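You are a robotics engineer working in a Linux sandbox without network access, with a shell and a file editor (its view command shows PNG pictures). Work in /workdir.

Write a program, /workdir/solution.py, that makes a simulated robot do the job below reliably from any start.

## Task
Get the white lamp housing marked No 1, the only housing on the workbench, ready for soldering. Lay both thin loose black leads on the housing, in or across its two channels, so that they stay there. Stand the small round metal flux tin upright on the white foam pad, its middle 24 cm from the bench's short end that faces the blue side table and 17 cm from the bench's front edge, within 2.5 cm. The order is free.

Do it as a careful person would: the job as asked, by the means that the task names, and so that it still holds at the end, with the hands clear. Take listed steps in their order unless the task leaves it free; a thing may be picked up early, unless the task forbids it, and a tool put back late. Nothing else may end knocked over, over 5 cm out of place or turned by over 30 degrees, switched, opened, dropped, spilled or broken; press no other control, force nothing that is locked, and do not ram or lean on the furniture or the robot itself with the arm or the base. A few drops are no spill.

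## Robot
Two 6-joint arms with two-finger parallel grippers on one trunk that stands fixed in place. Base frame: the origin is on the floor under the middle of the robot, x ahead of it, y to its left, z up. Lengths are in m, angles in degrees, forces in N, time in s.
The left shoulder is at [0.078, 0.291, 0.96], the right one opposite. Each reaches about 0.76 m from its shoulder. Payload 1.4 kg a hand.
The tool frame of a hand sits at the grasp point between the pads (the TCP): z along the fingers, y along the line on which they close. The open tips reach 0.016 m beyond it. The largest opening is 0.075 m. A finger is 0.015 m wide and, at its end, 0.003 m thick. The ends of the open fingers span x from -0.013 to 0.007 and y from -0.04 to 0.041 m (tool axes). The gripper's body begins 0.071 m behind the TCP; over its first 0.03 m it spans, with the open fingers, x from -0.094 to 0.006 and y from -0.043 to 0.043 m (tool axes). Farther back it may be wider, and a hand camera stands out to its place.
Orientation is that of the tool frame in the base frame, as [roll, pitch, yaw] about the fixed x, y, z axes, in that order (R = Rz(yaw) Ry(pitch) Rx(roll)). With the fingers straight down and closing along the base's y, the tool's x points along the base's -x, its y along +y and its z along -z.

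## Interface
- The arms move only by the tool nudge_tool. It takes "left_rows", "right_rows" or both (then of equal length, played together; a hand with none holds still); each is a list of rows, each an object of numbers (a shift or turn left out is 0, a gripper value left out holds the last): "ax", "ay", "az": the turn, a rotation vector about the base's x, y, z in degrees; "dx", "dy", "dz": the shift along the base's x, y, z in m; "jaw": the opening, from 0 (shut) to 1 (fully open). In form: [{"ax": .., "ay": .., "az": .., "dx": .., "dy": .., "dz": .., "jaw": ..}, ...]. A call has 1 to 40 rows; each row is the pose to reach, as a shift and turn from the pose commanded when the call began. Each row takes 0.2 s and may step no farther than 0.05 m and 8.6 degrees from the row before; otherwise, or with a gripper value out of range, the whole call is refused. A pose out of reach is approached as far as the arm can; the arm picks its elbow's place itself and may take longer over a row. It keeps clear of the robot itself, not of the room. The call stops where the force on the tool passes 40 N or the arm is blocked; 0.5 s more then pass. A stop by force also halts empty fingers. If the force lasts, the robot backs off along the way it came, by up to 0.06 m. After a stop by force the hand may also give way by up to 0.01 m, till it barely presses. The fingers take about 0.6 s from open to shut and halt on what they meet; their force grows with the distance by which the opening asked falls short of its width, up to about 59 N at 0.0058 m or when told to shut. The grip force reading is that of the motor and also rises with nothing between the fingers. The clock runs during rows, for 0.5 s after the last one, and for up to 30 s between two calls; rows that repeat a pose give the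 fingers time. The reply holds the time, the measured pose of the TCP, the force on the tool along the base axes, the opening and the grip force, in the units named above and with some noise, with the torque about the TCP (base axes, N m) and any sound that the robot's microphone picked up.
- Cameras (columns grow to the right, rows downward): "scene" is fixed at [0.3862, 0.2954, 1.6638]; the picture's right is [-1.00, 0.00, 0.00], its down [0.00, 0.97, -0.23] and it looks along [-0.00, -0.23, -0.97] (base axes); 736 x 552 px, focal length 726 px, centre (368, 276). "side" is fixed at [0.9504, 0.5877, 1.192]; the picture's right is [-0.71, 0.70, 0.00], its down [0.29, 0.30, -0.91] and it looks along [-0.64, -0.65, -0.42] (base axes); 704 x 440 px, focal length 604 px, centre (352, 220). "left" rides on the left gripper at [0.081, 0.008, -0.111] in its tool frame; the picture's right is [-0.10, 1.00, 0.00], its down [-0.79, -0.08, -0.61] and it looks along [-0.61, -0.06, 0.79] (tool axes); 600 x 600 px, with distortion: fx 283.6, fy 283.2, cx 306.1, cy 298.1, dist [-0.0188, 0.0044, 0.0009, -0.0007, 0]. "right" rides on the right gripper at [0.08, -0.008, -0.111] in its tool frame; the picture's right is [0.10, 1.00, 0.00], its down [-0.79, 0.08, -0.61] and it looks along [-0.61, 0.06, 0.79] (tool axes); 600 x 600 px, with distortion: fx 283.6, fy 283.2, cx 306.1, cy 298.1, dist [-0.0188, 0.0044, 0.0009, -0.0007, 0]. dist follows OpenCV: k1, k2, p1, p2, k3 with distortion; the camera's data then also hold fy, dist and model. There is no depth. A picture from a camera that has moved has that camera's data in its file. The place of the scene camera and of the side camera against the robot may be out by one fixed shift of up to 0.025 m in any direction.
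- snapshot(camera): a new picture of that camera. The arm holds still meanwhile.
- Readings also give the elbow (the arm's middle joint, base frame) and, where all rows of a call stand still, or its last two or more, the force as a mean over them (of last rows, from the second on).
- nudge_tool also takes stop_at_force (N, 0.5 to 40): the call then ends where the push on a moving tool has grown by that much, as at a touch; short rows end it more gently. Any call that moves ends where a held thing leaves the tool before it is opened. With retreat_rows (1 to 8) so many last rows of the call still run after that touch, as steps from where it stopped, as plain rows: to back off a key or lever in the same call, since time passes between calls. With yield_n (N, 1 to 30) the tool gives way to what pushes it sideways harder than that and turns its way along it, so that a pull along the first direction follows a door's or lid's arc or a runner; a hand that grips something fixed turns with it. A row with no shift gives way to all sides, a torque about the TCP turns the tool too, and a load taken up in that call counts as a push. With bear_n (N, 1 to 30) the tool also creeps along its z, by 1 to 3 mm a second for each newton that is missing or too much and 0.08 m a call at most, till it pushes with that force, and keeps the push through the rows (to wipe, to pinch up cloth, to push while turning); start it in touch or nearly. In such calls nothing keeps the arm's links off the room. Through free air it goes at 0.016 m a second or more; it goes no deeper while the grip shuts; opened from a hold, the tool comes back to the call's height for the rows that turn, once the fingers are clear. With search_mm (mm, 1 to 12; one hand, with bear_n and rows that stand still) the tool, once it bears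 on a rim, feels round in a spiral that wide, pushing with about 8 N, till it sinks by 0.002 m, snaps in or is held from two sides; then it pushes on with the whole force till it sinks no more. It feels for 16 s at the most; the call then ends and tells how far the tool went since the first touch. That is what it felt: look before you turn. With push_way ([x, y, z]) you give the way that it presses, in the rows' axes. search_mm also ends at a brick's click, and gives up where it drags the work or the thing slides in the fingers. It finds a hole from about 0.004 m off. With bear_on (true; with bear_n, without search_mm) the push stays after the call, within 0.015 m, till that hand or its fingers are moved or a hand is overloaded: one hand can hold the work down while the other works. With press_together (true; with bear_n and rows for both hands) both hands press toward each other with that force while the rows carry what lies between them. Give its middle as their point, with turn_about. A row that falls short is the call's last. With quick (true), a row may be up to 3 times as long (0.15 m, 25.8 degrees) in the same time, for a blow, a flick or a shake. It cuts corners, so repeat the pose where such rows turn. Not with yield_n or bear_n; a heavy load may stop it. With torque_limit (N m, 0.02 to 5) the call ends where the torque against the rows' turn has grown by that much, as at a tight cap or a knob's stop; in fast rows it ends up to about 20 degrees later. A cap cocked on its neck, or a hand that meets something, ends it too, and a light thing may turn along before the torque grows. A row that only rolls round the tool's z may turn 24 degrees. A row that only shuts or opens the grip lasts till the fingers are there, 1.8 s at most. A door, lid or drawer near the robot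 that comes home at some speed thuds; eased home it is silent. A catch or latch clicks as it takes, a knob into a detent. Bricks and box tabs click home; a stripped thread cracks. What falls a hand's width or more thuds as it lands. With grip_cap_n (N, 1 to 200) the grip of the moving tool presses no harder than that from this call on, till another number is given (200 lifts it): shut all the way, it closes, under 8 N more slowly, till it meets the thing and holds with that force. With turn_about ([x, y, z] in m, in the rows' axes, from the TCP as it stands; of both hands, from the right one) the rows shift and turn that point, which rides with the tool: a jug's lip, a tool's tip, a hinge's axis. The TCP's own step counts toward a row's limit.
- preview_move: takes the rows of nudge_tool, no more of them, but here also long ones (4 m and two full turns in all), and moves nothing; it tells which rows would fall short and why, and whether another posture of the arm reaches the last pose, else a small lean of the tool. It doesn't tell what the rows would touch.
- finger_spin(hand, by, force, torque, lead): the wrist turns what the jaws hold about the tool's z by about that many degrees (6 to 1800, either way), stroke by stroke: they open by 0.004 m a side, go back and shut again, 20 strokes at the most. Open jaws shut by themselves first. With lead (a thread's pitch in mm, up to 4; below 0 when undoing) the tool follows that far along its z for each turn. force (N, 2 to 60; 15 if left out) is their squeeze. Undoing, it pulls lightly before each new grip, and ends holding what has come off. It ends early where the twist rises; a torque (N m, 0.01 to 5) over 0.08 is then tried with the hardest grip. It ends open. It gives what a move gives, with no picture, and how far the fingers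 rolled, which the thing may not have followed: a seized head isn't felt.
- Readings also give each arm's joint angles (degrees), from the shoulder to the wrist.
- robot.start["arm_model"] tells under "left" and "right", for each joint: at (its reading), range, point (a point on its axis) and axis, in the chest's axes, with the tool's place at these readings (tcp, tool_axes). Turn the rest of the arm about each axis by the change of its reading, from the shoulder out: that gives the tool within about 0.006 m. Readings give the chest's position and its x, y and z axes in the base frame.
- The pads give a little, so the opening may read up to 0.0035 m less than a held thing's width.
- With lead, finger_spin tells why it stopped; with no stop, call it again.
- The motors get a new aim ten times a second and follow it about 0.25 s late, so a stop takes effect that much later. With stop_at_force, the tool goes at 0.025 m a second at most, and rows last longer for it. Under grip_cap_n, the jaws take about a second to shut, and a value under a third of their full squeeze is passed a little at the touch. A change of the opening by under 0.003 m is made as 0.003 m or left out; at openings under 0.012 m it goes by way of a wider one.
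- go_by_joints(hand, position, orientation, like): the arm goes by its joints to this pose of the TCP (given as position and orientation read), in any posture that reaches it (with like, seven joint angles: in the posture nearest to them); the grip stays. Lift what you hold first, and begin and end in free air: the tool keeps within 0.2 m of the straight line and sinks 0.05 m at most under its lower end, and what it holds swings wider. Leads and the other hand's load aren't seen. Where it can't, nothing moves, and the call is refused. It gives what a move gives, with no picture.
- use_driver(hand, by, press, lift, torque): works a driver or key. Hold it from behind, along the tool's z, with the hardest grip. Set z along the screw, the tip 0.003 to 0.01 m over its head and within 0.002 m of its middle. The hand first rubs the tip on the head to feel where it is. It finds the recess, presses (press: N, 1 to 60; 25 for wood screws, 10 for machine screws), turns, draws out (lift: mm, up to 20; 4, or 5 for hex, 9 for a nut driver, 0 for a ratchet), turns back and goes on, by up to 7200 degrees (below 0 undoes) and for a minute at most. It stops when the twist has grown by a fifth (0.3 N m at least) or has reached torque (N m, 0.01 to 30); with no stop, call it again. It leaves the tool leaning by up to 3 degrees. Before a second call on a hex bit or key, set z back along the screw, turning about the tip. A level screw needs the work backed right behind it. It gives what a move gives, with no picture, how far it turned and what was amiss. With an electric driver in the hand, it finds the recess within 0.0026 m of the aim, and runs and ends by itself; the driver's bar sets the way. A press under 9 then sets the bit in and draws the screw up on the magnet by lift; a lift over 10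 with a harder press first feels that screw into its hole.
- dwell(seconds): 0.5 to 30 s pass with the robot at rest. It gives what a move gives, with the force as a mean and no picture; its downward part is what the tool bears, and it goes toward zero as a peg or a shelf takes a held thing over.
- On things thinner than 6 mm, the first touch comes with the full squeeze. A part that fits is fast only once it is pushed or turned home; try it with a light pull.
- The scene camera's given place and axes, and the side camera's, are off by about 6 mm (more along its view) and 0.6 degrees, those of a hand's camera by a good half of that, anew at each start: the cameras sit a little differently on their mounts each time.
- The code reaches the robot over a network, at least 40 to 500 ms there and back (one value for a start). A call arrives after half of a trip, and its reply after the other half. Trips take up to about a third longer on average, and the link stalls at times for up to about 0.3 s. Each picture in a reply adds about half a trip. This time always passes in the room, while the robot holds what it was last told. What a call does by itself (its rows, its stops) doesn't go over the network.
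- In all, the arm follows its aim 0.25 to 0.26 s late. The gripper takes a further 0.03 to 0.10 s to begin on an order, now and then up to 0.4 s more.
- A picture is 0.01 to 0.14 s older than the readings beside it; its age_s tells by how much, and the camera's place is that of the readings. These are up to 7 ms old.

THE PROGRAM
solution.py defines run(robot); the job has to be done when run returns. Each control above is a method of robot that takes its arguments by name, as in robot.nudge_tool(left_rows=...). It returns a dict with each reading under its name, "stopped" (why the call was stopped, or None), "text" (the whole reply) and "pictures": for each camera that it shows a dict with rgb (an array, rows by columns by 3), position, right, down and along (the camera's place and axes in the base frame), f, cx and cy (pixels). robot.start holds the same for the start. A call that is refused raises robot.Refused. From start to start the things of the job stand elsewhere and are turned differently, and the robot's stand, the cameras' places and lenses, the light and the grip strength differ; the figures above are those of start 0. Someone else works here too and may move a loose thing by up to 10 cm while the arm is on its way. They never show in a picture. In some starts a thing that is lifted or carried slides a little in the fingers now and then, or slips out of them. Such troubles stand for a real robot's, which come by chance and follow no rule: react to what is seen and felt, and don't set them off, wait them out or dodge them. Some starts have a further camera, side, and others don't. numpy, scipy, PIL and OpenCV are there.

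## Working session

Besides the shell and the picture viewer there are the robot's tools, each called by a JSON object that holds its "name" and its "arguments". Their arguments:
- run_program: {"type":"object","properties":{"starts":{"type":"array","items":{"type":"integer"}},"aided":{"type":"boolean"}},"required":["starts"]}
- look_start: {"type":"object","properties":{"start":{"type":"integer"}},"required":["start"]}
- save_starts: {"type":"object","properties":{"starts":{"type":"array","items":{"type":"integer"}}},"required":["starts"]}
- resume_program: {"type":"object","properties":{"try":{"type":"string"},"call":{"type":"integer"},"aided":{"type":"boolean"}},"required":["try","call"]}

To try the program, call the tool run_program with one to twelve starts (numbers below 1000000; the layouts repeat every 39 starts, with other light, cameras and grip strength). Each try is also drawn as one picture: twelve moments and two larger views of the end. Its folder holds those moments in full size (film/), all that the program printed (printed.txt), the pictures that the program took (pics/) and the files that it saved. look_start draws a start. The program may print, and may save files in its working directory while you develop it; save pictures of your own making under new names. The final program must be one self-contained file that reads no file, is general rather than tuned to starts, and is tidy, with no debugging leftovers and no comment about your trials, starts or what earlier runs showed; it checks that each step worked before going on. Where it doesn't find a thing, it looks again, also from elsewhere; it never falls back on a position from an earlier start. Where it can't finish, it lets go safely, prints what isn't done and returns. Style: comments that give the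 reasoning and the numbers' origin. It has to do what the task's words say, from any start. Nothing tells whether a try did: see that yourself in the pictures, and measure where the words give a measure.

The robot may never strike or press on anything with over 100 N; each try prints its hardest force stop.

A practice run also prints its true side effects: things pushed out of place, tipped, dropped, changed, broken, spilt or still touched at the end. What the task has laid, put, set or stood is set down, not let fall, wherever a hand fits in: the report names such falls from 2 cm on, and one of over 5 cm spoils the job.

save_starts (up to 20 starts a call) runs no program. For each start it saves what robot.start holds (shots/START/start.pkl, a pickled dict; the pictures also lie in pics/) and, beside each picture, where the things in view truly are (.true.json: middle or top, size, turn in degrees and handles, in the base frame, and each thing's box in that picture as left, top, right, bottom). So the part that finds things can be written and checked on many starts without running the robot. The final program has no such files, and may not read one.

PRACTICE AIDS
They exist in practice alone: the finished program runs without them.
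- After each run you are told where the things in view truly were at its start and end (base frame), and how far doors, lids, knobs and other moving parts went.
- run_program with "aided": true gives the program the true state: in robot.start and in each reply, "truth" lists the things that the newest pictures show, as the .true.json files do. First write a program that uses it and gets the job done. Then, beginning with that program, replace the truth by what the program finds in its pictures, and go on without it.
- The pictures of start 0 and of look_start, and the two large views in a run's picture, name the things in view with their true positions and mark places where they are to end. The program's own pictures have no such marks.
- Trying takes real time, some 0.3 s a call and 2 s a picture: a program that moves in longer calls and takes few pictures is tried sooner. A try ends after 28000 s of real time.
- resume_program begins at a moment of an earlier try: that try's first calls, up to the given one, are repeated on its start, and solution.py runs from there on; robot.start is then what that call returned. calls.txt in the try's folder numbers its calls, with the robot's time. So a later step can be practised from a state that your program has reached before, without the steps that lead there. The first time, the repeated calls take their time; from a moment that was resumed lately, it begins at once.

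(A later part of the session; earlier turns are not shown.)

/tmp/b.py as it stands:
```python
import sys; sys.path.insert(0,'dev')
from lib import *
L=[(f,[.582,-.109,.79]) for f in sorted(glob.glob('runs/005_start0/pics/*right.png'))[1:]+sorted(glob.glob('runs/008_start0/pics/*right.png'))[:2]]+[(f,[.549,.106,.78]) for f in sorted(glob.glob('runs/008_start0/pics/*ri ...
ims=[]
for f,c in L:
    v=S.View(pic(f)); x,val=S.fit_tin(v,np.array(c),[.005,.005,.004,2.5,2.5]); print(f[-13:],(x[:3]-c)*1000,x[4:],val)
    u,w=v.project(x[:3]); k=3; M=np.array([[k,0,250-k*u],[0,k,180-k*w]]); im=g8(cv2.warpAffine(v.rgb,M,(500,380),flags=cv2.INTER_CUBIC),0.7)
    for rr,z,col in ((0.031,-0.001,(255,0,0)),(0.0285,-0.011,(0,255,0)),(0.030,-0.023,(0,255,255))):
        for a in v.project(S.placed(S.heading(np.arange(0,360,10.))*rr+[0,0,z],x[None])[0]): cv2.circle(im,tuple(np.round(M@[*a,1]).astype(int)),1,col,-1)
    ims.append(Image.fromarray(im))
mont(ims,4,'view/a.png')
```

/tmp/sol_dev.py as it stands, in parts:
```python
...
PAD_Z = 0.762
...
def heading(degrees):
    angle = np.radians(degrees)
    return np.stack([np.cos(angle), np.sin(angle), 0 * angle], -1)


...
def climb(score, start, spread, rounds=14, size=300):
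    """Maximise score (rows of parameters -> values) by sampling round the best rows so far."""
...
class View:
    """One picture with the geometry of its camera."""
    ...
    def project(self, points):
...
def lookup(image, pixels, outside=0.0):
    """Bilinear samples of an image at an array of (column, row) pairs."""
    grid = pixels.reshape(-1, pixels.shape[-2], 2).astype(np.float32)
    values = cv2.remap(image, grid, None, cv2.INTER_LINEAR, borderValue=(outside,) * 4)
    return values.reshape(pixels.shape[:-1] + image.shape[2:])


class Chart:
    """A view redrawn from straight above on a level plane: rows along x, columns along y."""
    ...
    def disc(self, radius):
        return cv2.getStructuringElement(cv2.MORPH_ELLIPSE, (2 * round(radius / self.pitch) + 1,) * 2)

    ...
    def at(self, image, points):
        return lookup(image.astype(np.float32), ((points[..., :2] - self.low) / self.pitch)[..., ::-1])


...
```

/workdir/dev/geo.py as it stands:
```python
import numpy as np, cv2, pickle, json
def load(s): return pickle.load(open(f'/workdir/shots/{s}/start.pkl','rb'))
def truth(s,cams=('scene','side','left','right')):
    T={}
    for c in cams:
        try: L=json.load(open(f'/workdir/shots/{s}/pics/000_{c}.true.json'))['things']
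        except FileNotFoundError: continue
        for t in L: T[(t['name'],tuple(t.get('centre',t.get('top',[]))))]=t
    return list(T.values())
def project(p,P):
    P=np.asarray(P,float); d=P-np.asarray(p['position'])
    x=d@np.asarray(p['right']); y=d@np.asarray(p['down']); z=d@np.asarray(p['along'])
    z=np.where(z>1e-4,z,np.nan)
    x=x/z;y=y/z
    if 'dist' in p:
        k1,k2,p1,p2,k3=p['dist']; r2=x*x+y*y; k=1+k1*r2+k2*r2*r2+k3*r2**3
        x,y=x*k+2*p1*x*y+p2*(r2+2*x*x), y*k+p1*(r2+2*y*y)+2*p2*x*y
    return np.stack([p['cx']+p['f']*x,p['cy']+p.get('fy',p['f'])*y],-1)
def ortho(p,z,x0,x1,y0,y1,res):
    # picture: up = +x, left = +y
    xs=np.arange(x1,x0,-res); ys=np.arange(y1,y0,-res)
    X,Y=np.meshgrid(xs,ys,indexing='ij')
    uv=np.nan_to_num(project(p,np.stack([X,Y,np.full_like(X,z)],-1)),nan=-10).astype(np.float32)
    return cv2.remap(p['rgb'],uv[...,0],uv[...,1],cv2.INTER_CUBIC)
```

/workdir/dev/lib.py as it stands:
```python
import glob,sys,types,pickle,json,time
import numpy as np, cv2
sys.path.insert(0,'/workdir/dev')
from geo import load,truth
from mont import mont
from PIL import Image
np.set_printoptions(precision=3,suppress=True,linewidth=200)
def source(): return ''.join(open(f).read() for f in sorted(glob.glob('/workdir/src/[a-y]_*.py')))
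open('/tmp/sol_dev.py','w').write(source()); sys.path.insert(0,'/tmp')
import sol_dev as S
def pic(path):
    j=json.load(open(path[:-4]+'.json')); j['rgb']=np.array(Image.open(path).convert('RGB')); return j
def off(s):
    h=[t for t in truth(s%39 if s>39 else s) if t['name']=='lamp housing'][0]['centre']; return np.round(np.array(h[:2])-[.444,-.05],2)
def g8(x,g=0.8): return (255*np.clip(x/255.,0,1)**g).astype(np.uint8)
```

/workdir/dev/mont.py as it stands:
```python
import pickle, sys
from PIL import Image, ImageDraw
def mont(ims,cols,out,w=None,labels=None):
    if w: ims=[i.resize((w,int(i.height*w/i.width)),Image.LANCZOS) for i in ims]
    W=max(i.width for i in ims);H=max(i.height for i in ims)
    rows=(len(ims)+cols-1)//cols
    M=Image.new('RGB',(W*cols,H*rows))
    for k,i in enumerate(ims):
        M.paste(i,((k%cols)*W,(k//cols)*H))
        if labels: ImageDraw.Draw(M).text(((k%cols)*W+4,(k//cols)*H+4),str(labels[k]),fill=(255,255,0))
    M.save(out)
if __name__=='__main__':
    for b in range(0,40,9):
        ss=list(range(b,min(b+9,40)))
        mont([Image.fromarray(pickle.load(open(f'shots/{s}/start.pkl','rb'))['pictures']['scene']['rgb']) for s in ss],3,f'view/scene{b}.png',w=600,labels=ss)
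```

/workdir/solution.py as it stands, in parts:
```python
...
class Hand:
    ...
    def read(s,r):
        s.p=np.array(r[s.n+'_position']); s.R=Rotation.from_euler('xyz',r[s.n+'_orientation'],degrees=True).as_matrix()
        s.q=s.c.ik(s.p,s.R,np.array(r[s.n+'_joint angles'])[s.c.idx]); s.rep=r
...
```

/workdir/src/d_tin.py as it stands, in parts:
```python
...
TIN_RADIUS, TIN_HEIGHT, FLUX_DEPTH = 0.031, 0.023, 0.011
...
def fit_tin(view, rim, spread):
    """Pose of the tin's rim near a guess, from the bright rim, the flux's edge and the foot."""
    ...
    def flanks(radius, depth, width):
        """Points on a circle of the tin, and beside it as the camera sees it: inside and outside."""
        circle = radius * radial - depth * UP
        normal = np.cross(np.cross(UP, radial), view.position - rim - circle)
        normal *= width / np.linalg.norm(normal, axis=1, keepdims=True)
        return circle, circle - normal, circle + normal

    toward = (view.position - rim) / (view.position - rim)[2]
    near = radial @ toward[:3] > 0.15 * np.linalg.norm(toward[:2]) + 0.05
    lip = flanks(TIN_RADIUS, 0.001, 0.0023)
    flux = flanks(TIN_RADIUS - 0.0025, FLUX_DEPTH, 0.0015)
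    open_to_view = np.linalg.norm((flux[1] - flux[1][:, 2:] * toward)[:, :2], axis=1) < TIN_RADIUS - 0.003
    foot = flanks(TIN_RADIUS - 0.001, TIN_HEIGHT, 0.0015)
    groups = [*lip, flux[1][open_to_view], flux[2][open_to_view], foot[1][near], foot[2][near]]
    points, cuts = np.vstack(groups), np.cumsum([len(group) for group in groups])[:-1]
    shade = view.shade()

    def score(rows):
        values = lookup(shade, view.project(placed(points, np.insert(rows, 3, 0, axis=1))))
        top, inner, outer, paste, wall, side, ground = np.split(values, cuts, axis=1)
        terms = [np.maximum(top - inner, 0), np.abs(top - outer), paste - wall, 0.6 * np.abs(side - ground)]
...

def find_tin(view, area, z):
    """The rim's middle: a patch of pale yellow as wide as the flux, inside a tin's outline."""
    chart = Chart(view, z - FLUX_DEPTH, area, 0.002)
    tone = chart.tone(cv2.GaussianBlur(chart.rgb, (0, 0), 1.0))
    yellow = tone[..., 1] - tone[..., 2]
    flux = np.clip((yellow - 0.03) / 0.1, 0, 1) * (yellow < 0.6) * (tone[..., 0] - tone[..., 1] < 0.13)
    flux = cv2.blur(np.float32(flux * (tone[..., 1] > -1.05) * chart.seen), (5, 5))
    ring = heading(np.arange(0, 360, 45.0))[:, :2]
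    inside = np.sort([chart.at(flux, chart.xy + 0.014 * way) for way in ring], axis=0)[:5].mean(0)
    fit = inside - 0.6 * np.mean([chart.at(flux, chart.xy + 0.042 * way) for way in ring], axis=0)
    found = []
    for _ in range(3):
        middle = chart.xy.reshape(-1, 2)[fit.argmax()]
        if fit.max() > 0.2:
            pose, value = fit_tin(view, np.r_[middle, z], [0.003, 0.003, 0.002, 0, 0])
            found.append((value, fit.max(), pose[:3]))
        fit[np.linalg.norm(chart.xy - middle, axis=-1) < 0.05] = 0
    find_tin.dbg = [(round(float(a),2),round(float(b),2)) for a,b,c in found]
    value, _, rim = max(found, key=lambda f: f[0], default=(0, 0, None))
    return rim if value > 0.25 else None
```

View /workdir/view/a.png

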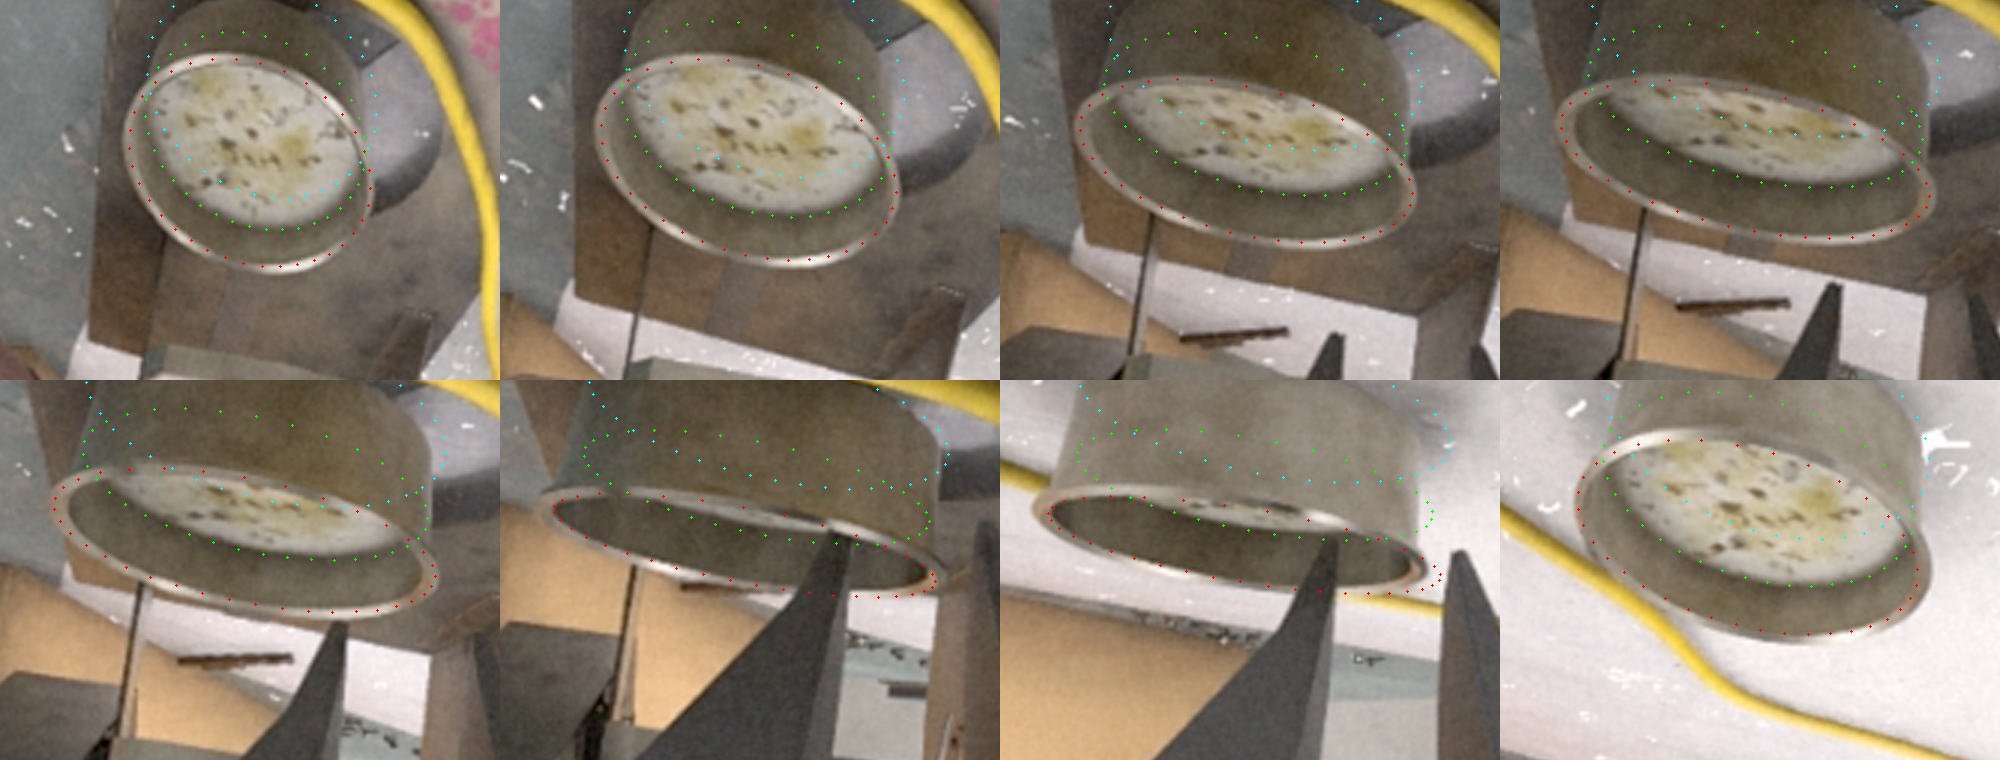

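```bash
cd /workdir; python3 - <<'E'
s=open('src/d_tin.py').read()
s=s.replace("flanks(TIN_RADIUS - 0.0025, FLUX_DEPTH, 0.0015)","flanks(TIN_RADIUS - 0.0033, FLUX_DEPTH, 0.0015)").replace("flanks(TIN_RADIUS - 0.001, TIN_HEIGHT, 0.0015)","flanks(TIN_RADIUS - 0.002, TIN_HEIGHT, 0.0015)")
i=s.index("def find_tin(")
s=s[:i]+'''def find_tin(view, area, rim_height):
    """The rim's middle: a pale, yellowish disc inside a darker ring that fits the tin's outline."""
    chart = Chart(view, PAD_Z + TIN_HEIGHT, area, 0.002)
    tone = chart.tone(cv2.GaussianBlur(chart.matt, (0, 0), 0.7))
    yellow, light = tone[..., 1] - tone[..., 2], tone[..., 1]
    flux = np.clip((yellow + 0.03) / 0.15, 0, 1) * (yellow < 0.6) * (tone[..., 0] - light < 0.13) * (light > -1.05)
    flux = cv2.blur(np.float32(flux * chart.seen), (15, 15))
    pale, dark = cv2.blur(light, (4, 4)), cv2.erode(light, chart.disc(0.004))
    ring = [np.clip(chart.at(pale, chart.xy + 0.018 * way) - chart.at(dark, chart.xy + 0.031 * way), -0.1, 0.3) / 0.3
            for way in heading(np.arange(0, 360, 22.5))[:, :2]]
    promise = np.mean(ring, axis=0) * np.sqrt(np.maximum(flux, 0))
    found = []
    for _ in range(5):
        middle = chart.xy.reshape(-1, 2)[promise.argmax()]
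        if promise.max() > 0.2:
            pose, value = fit_tin(view, np.r_[middle, rim_height(middle)], [0.004, 0.004, 0, 0, 0])
            found.append((value, promise.max(), pose[:3]))
        promise[np.linalg.norm(chart.xy - middle, axis=-1) < 0.03] = 0
    find_tin.dbg = [(round(float(a),2),round(float(b),2)) for a,b,c in found]
    value, _, rim = max(found, key=lambda f: f[0], default=(0, 0, None))
    return rim if value > 0.25 else None
'''
open('src/d_tin.py','w').write(s)
E
cat > /tmp/a.py <<'E'
import sys; sys.path.insert(0,'dev')
from lib import *
C=pickle.load(open('dev/shifts.pkl','rb'))
for s in C:
    p=load(s)['pictures']['scene']; o=off(s); v=S.View(p,C[s])
    t=time.time(); tin=S.find_tin(v,S.WORK_AREA,lambda m:0.795)
    print(s,None if tin is None else ((tin-np.r_[o,0]-[.582,-.109,.795])*1000).round()[:2],S.find_tin.dbg)
E
python3 /tmp/a.py; python3 /tmp/b.py
```

```text
0 [-0. -2.] [(0.57, 1.0), (0.25, 0.75), (0.29, 0.65), (0.2, 0.59), (0.21, 0.56)]
1 [1. 0.] [(0.54, 1.0), (0.22, 0.66), (0.17, 0.61), (0.27, 0.6), (0.14, 0.55)]
2 [2. 1.] [(0.57, 0.92), (0.26, 0.82), (0.17, 0.78), (0.28, 0.77), (0.15, 0.56)]
3 [2. 0.] [(0.67, 0.94), (0.41, 0.72), (0.23, 0.65), (0.26, 0.63), (0.22, 0.6)]
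4 [2. 1.] [(0.66, 1.0), (0.24, 0.66), (0.4, 0.65), (0.23, 0.61), (0.18, 0.58)]
5 [2. 0.] [(0.58, 0.99), (0.21, 0.56), (0.21, 0.53), (0.35, 0.52), (0.29, 0.48)]
6 [ 1. -1.] [(0.53, 1.0), (0.3, 0.69), (0.16, 0.65), (0.2, 0.61), (0.23, 0.55)]
7 [ 2. -0.] [(0.47, 0.99), (0.12, 0.6), (0.27, 0.57), (0.16, 0.51), (0.22, 0.5)]
8 [-2.  3.] [(0.6, 1.0), (0.22, 0.95), (0.23, 0.89), (0.22, 0.69), (0.27, 0.67)]
9 [ 1. -1.] [(0.65, 1.0), (0.41, 0.66), (0.22, 0.62), (0.25, 0.59), (0.21, 0.58)]
10 [ 0. -1.] [(0.54, 1.0), (0.27, 0.71), (0.29, 0.66), (0.25, 0.64), (0.27, 0.62)]
11 [ 1. -1.] [(0.55, 1.0), (0.29, 0.64), (0.37, 0.62), (0.17, 0.56), (0.19, 0.56)]
12 [1. 0.] [(0.67, 1.0), (0.37, 0.81), (0.28, 0.71), (0.23, 0.69), (0.25, 0.66)]
14 [ 0. -0.] [(0.56, 1.0), (0.28, 0.68), (0.25, 0.64), (0.17, 0.61), (0.27, 0.59)]
15 [ 1. -1.] [(0.49, 1.0), (0.13, 0.57), (0.29, 0.56), (0.18, 0.51), (0.19, 0.47)]
16 [ 1. -1.] [(0.53, 0.98), (0.24, 0.89), (0.22, 0.82), (0.2, 0.67), (0.22, 0.64)]
17 [1. 1.] [(0.56, 1.0), (0.29, 0.61), (0.34, 0.54), (0.28, 0.53), (0.2, 0.49)]
18 [1. 0.] [(0.58, 1.0), (0.17, 0.72), (0.38, 0.69), (0.23, 0.69), (0.14, 0.63)]
19 [-3.  2.] [(0.45, 1.0), (0.27, 0.67), (0.16, 0.6), (0.28, 0.5), (0.22, 0.49)]
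20 [ 2. -0.] [(0.56, 1.0), (0.25, 0.75), (0.28, 0.62), (0.13, 0.59), (0.21, 0.55)]
21 [ 0. -2.] [(0.45, 0.97), (0.16, 0.64), (0.3, 0.58), (0.2, 0.53), (0.22, 0.52)]
22 [2. 1.] [(0.56, 0.98), (0.35, 0.66), (0.2, 0.65), (0.15, 0.64), (0.21, 0.57)]
23 [ 1. -1.] [(0.46, 0.98), (0.15, 0.61), (0.28, 0.51), (0.1, 0.45), (0.18, 0.43)]
24 [2. 0.] [(0.57, 0.99), (0.26, 0.79), (0.26, 0.78), (0.3, 0.75), (0.26, 0.66)]
25 [ 1. -0.] [(0.65, 0.99), (0.39, 0.61), (0.22, 0.6), (0.23, 0.59), (0.26, 0.59)]
26 [1. 0.] [(0.57, 0.99), (0.2, 0.57), (0.36, 0.57), (0.23, 0.53), (0.19, 0.53)]
27 [1. 0.] [(0.61, 1.0), (0.38, 0.72), (0.22, 0.68), (0.22, 0.63), (0.24, 0.6)]
28 [ 1. -1.] [(0.7, 1.0), (0.33, 0.77), (0.29, 0.75), (0.16, 0.6), (0.23, 0.57)]
29 [ 1. -1.] [(0.49, 0.96), (0.17, 0.6), (0.2, 0.6), (0.18, 0.6), (0.31, 0.55)]
30 [-1. -1.] [(0.59, 0.99), (0.28, 0.86), (0.2, 0.81), (0.28, 0.72), (0.26, 0.68)]
31 [ 0. -3.] [(0.47, 0.98), (0.18, 0.68), (0.3, 0.62), (0.19, 0.58), (0.2, 0.52)]
32 [2. 1.] [(0.56, 1.0), (0.27, 0.69), (0.26, 0.68), (0.11, 0.6), (0.15, 0.55)]
33 [1. 0.] [(0.52, 0.98), (0.18, 0.64), (0.33, 0.63), (0.16, 0.62), (0.2, 0.53)]
34 [2. 2.] [(0.54, 1.0), (0.27, 0.74), (0.19, 0.71), (0.2, 0.64), (0.21, 0.59)]
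35 [ 2. -0.] [(0.54, 0.99), (0.31, 0.68), (0.18, 0.62), (0.19, 0.62), (0.16, 0.56)]
36 [1. 0.] [(0.52, 1.0), (0.2, 0.67), (0.26, 0.62), (0.14, 0.54), (0.19, 0.51)]
37 [2. 2.] [(0.47, 0.97), (0.31, 0.62), (0.11, 0.58), (0.18, 0.51), (0.19, 0.5)]
38 [ 0. -1.] [(0.65, 0.99), (0.35, 0.74), (0.22, 0.66), (0.2, 0.63), (0.19, 0.62)]
39 [0. 2.] [(0.57, 1.0), (0.31, 0.69), (0.16, 0.65), (0.19, 0.64), (0.14, 0.62)]
081_right.png [-6.518  3.751 -4.356] [1.461 3.369] 0.703047
083_right.png [-3.944  2.289 -3.164] [0.891 3.447] 0.7160768
086_right.png [-2.291  1.142 -2.976] [0.581 4.017] 0.7537636
088_right.png [-0.459  2.359 -3.397] [1.186 3.418] 0.7306175
091_right.png [ 0.473  2.613 -3.549] [0.386 3.794] 0.7172423
095_right.png [ 2.507  3.655 -3.751] [1.935 3.348] 0.7527014
120_right.png [-6.989  0.484  2.208] [1.814 4.759] 0.7811902
122_right.png [-2.999 -0.13   1.93 ] [2.065 4.946] 0.6665834
```

```bash
cd /workdir; cat > /tmp/a.py <<'E'
import sys; sys.path.insert(0,'dev')
from lib import *
from scipy.spatial.transform import Rotation as Rot
ims=[]
for cam in ('left','right'):
  A=np.array([load(s)['pictures'][cam]['rgb'] for s in range(40)]).astype(np.float32)
  for im in (np.median(A,0),A[1]):
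    d=load(1); v=S.View(d['pictures'][cam]); P=np.array(d[cam+'_position']); R=Rot.from_euler('xyz',d[cam+'_orientation'],degrees=True).as_matrix()
    k=1.6; M=np.array([[k,0,-k*50],[0,k,-k*230]]); o=g8(cv2.warpAffine(im,M,(850,420),flags=cv2.INTER_CUBIC),0.6)
    for sg in (-1,1):
        for z,th,xb in ((.016,.003,-.008),(0,.0065,-0.026),(-.016,.010,-.044),(-0.04,0.018,-0.08),(-.062,.025,-.094)):
            for x,y,col in ((.006,0,(255,0,0)),(.006,th,(0,255,0)),(xb,0,(0,255,255))):
                a=v.project(P+R@[x,sg*(.0375+y),z]); cv2.circle(o,tuple(np.round(M@[*a,1]).astype(int)),2,col,-1)
    ims.append(Image.fromarray(o))
mont(ims,2,'view/a.png')
E
python3 /tmp/a.py
```

```text
(no output)
```

View /workdir/view/a.png

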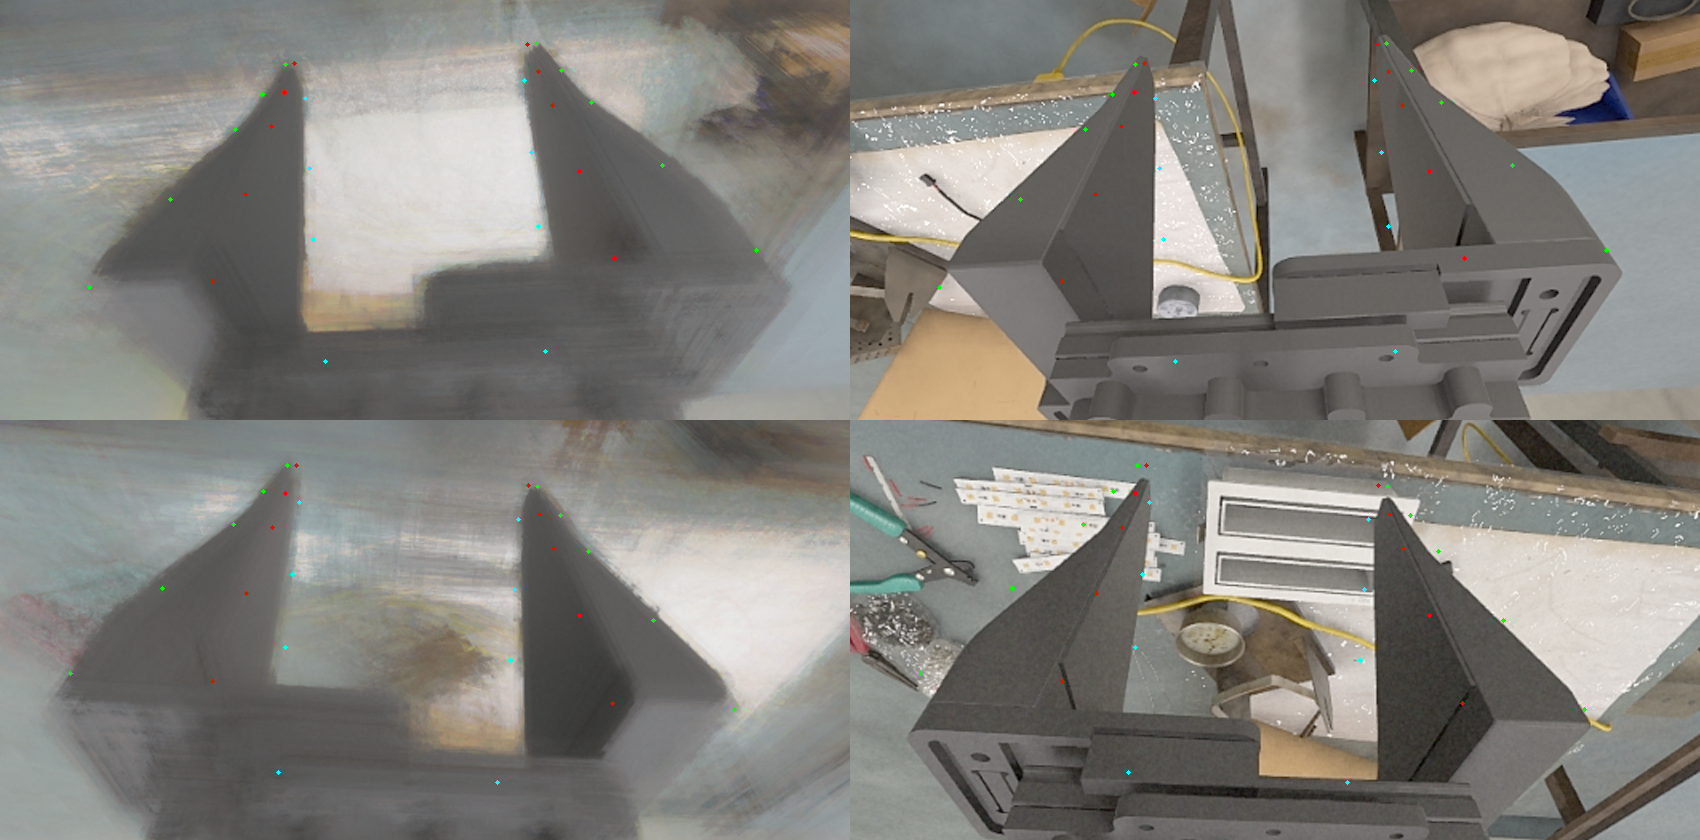

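```bash
cd /workdir; cat > /tmp/a.py <<'E'
import sys; sys.path.insert(0,'dev')
from lib import *
from scipy.spatial.transform import Rotation as Rot
from scipy.optimize import minimize
D=[]
for s in range(40):
    d=load(s)
    for cam in ('left','right'):
        v=S.View(d['pictures'][cam]); P=np.array(d[cam+'_position']); R=Rot.from_euler('xyz',d[cam+'_orientation'],degrees=True).as_matrix()
        v.position=R.T@(v.position-P); v.axes=v.axes@R; v.sh=np.log(cv2.GaussianBlur(v.rgb,(0,0),1.0)+10); v.op=d[cam+'_opening']; v.rgb=None; D.append(v)
ZK=np.array([.014,0,-.016,-.04])
def pts(m,op):
    th=m[:4]; yb=m[4:8]; zt=m[8]; xb=np.array([-.008,-.024,-.042,-.07])
    out=[];inn=[]
    z=np.linspace(.014,-.04,14); z2=np.linspace(.014,-.03,10)
    for sg in (-1,1):
        out.append(np.c_[0*z+.006,sg*(op/2+np.interp(-z,-ZK,th)),z]); inn.append(np.c_[0*z,-sg+0*z,0*z])
        out.append(np.c_[np.interp(-z2,-ZK,xb),sg*(op/2+np.interp(-z2,-ZK,yb)),z2]); inn.append(np.c_[0*z2,sg+0*z2,0*z2])
        out.append([[.006,sg*(op/2+.0017),zt]]*3); inn.append([[-0.7,0,-0.7]]*3)
    return np.vstack(out),np.vstack(inn)*0.0007
def sc(v,m,sh):
    p,n=pts(m,v.op); a=S.lookup(v.sh,v.project(p+n+sh[:,None])); b=S.lookup(v.sh,v.project(p-n+sh[:,None]))
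    return np.tanh(2*np.abs(a-b).mean(-1)).mean(1)
m=np.array([.003,.0065,.0105,.02,.0005,.001,.001,.001,.0165])
for it in range(4):
    F=[S.climb(lambda x:sc(v,m,x),np.zeros(3),[.003]*3,size=150) for v in D]; SH=np.array([f[0] for f in F]); V=np.array([f[1] for f in F])
    mu=np.median(SH,0); print('mean',mu*1000,'sd',SH.std(0)*1000,'val',V.mean(),np.sort(V)[:4])
    r=minimize(lambda y:-np.mean([sc(v,y/1000,s[None]-mu)[0] for v,s in zip(D,SH)]),m*1000,method='Powell',options=dict(maxiter=2,xtol=0.05)); m=r.x/1000; print(r.x.round(1),r.fun)
print((SH*1000).round(1)[:12]); print(np.abs(SH).max(0))
E
python3 /tmp/a.py
```

```text
mean [ 0.238  0.568 -1.522] sd [3.189 2.09  3.805] val 0.6245603 [0.388 0.426 0.456 0.471]
[ 3.4  5.6  9.7 20.2  0.3  1.4  3.4  6.6 16.3] -0.670612
mean [0.257 0.459 0.456] sd [3.342 2.118 3.607] val 0.7706353 [0.494 0.529 0.56  0.569]
[ 3.6  5.7 10.1 20.6  0.5  1.5  3.3  6.6 17.1] -0.7221936
mean [ 0.02   0.468 -0.295] sd [3.296 2.12  3.523] val 0.77197725 [0.505 0.534 0.565 0.567]
[ 3.6  5.7  9.9 20.5  0.5  1.5  3.3  6.6 16.8] -0.72217864
mean [ 0.088  0.455 -0.152] sd [3.319 2.121 3.547] val 0.77247566 [0.503 0.534 0.564 0.569]
[ 3.6  5.8  9.9 20.5  0.6  1.5  3.3  6.6 16.7] -0.7259429
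[[ 1.3  3.3 -1.8]
 [ 1.2 -1.   1.3]
 [ 0.8  0.3  3.4]
 [-3.3  1.7 -3.3]
 [ 3.9  0.7 -8.5]
 [-0.3 -1.3 -0.7]
 [-0.4 -1.7  4. ]
 [-3.1  3.8 -3.6]
 [-0.9  0.2  0.4]
 [ 2.9  4.1 -1.5]
 [ 6.3  2.7 -2.3]
 [-3.5  5.2  2.5]]
[0.009 0.005 0.009]
```

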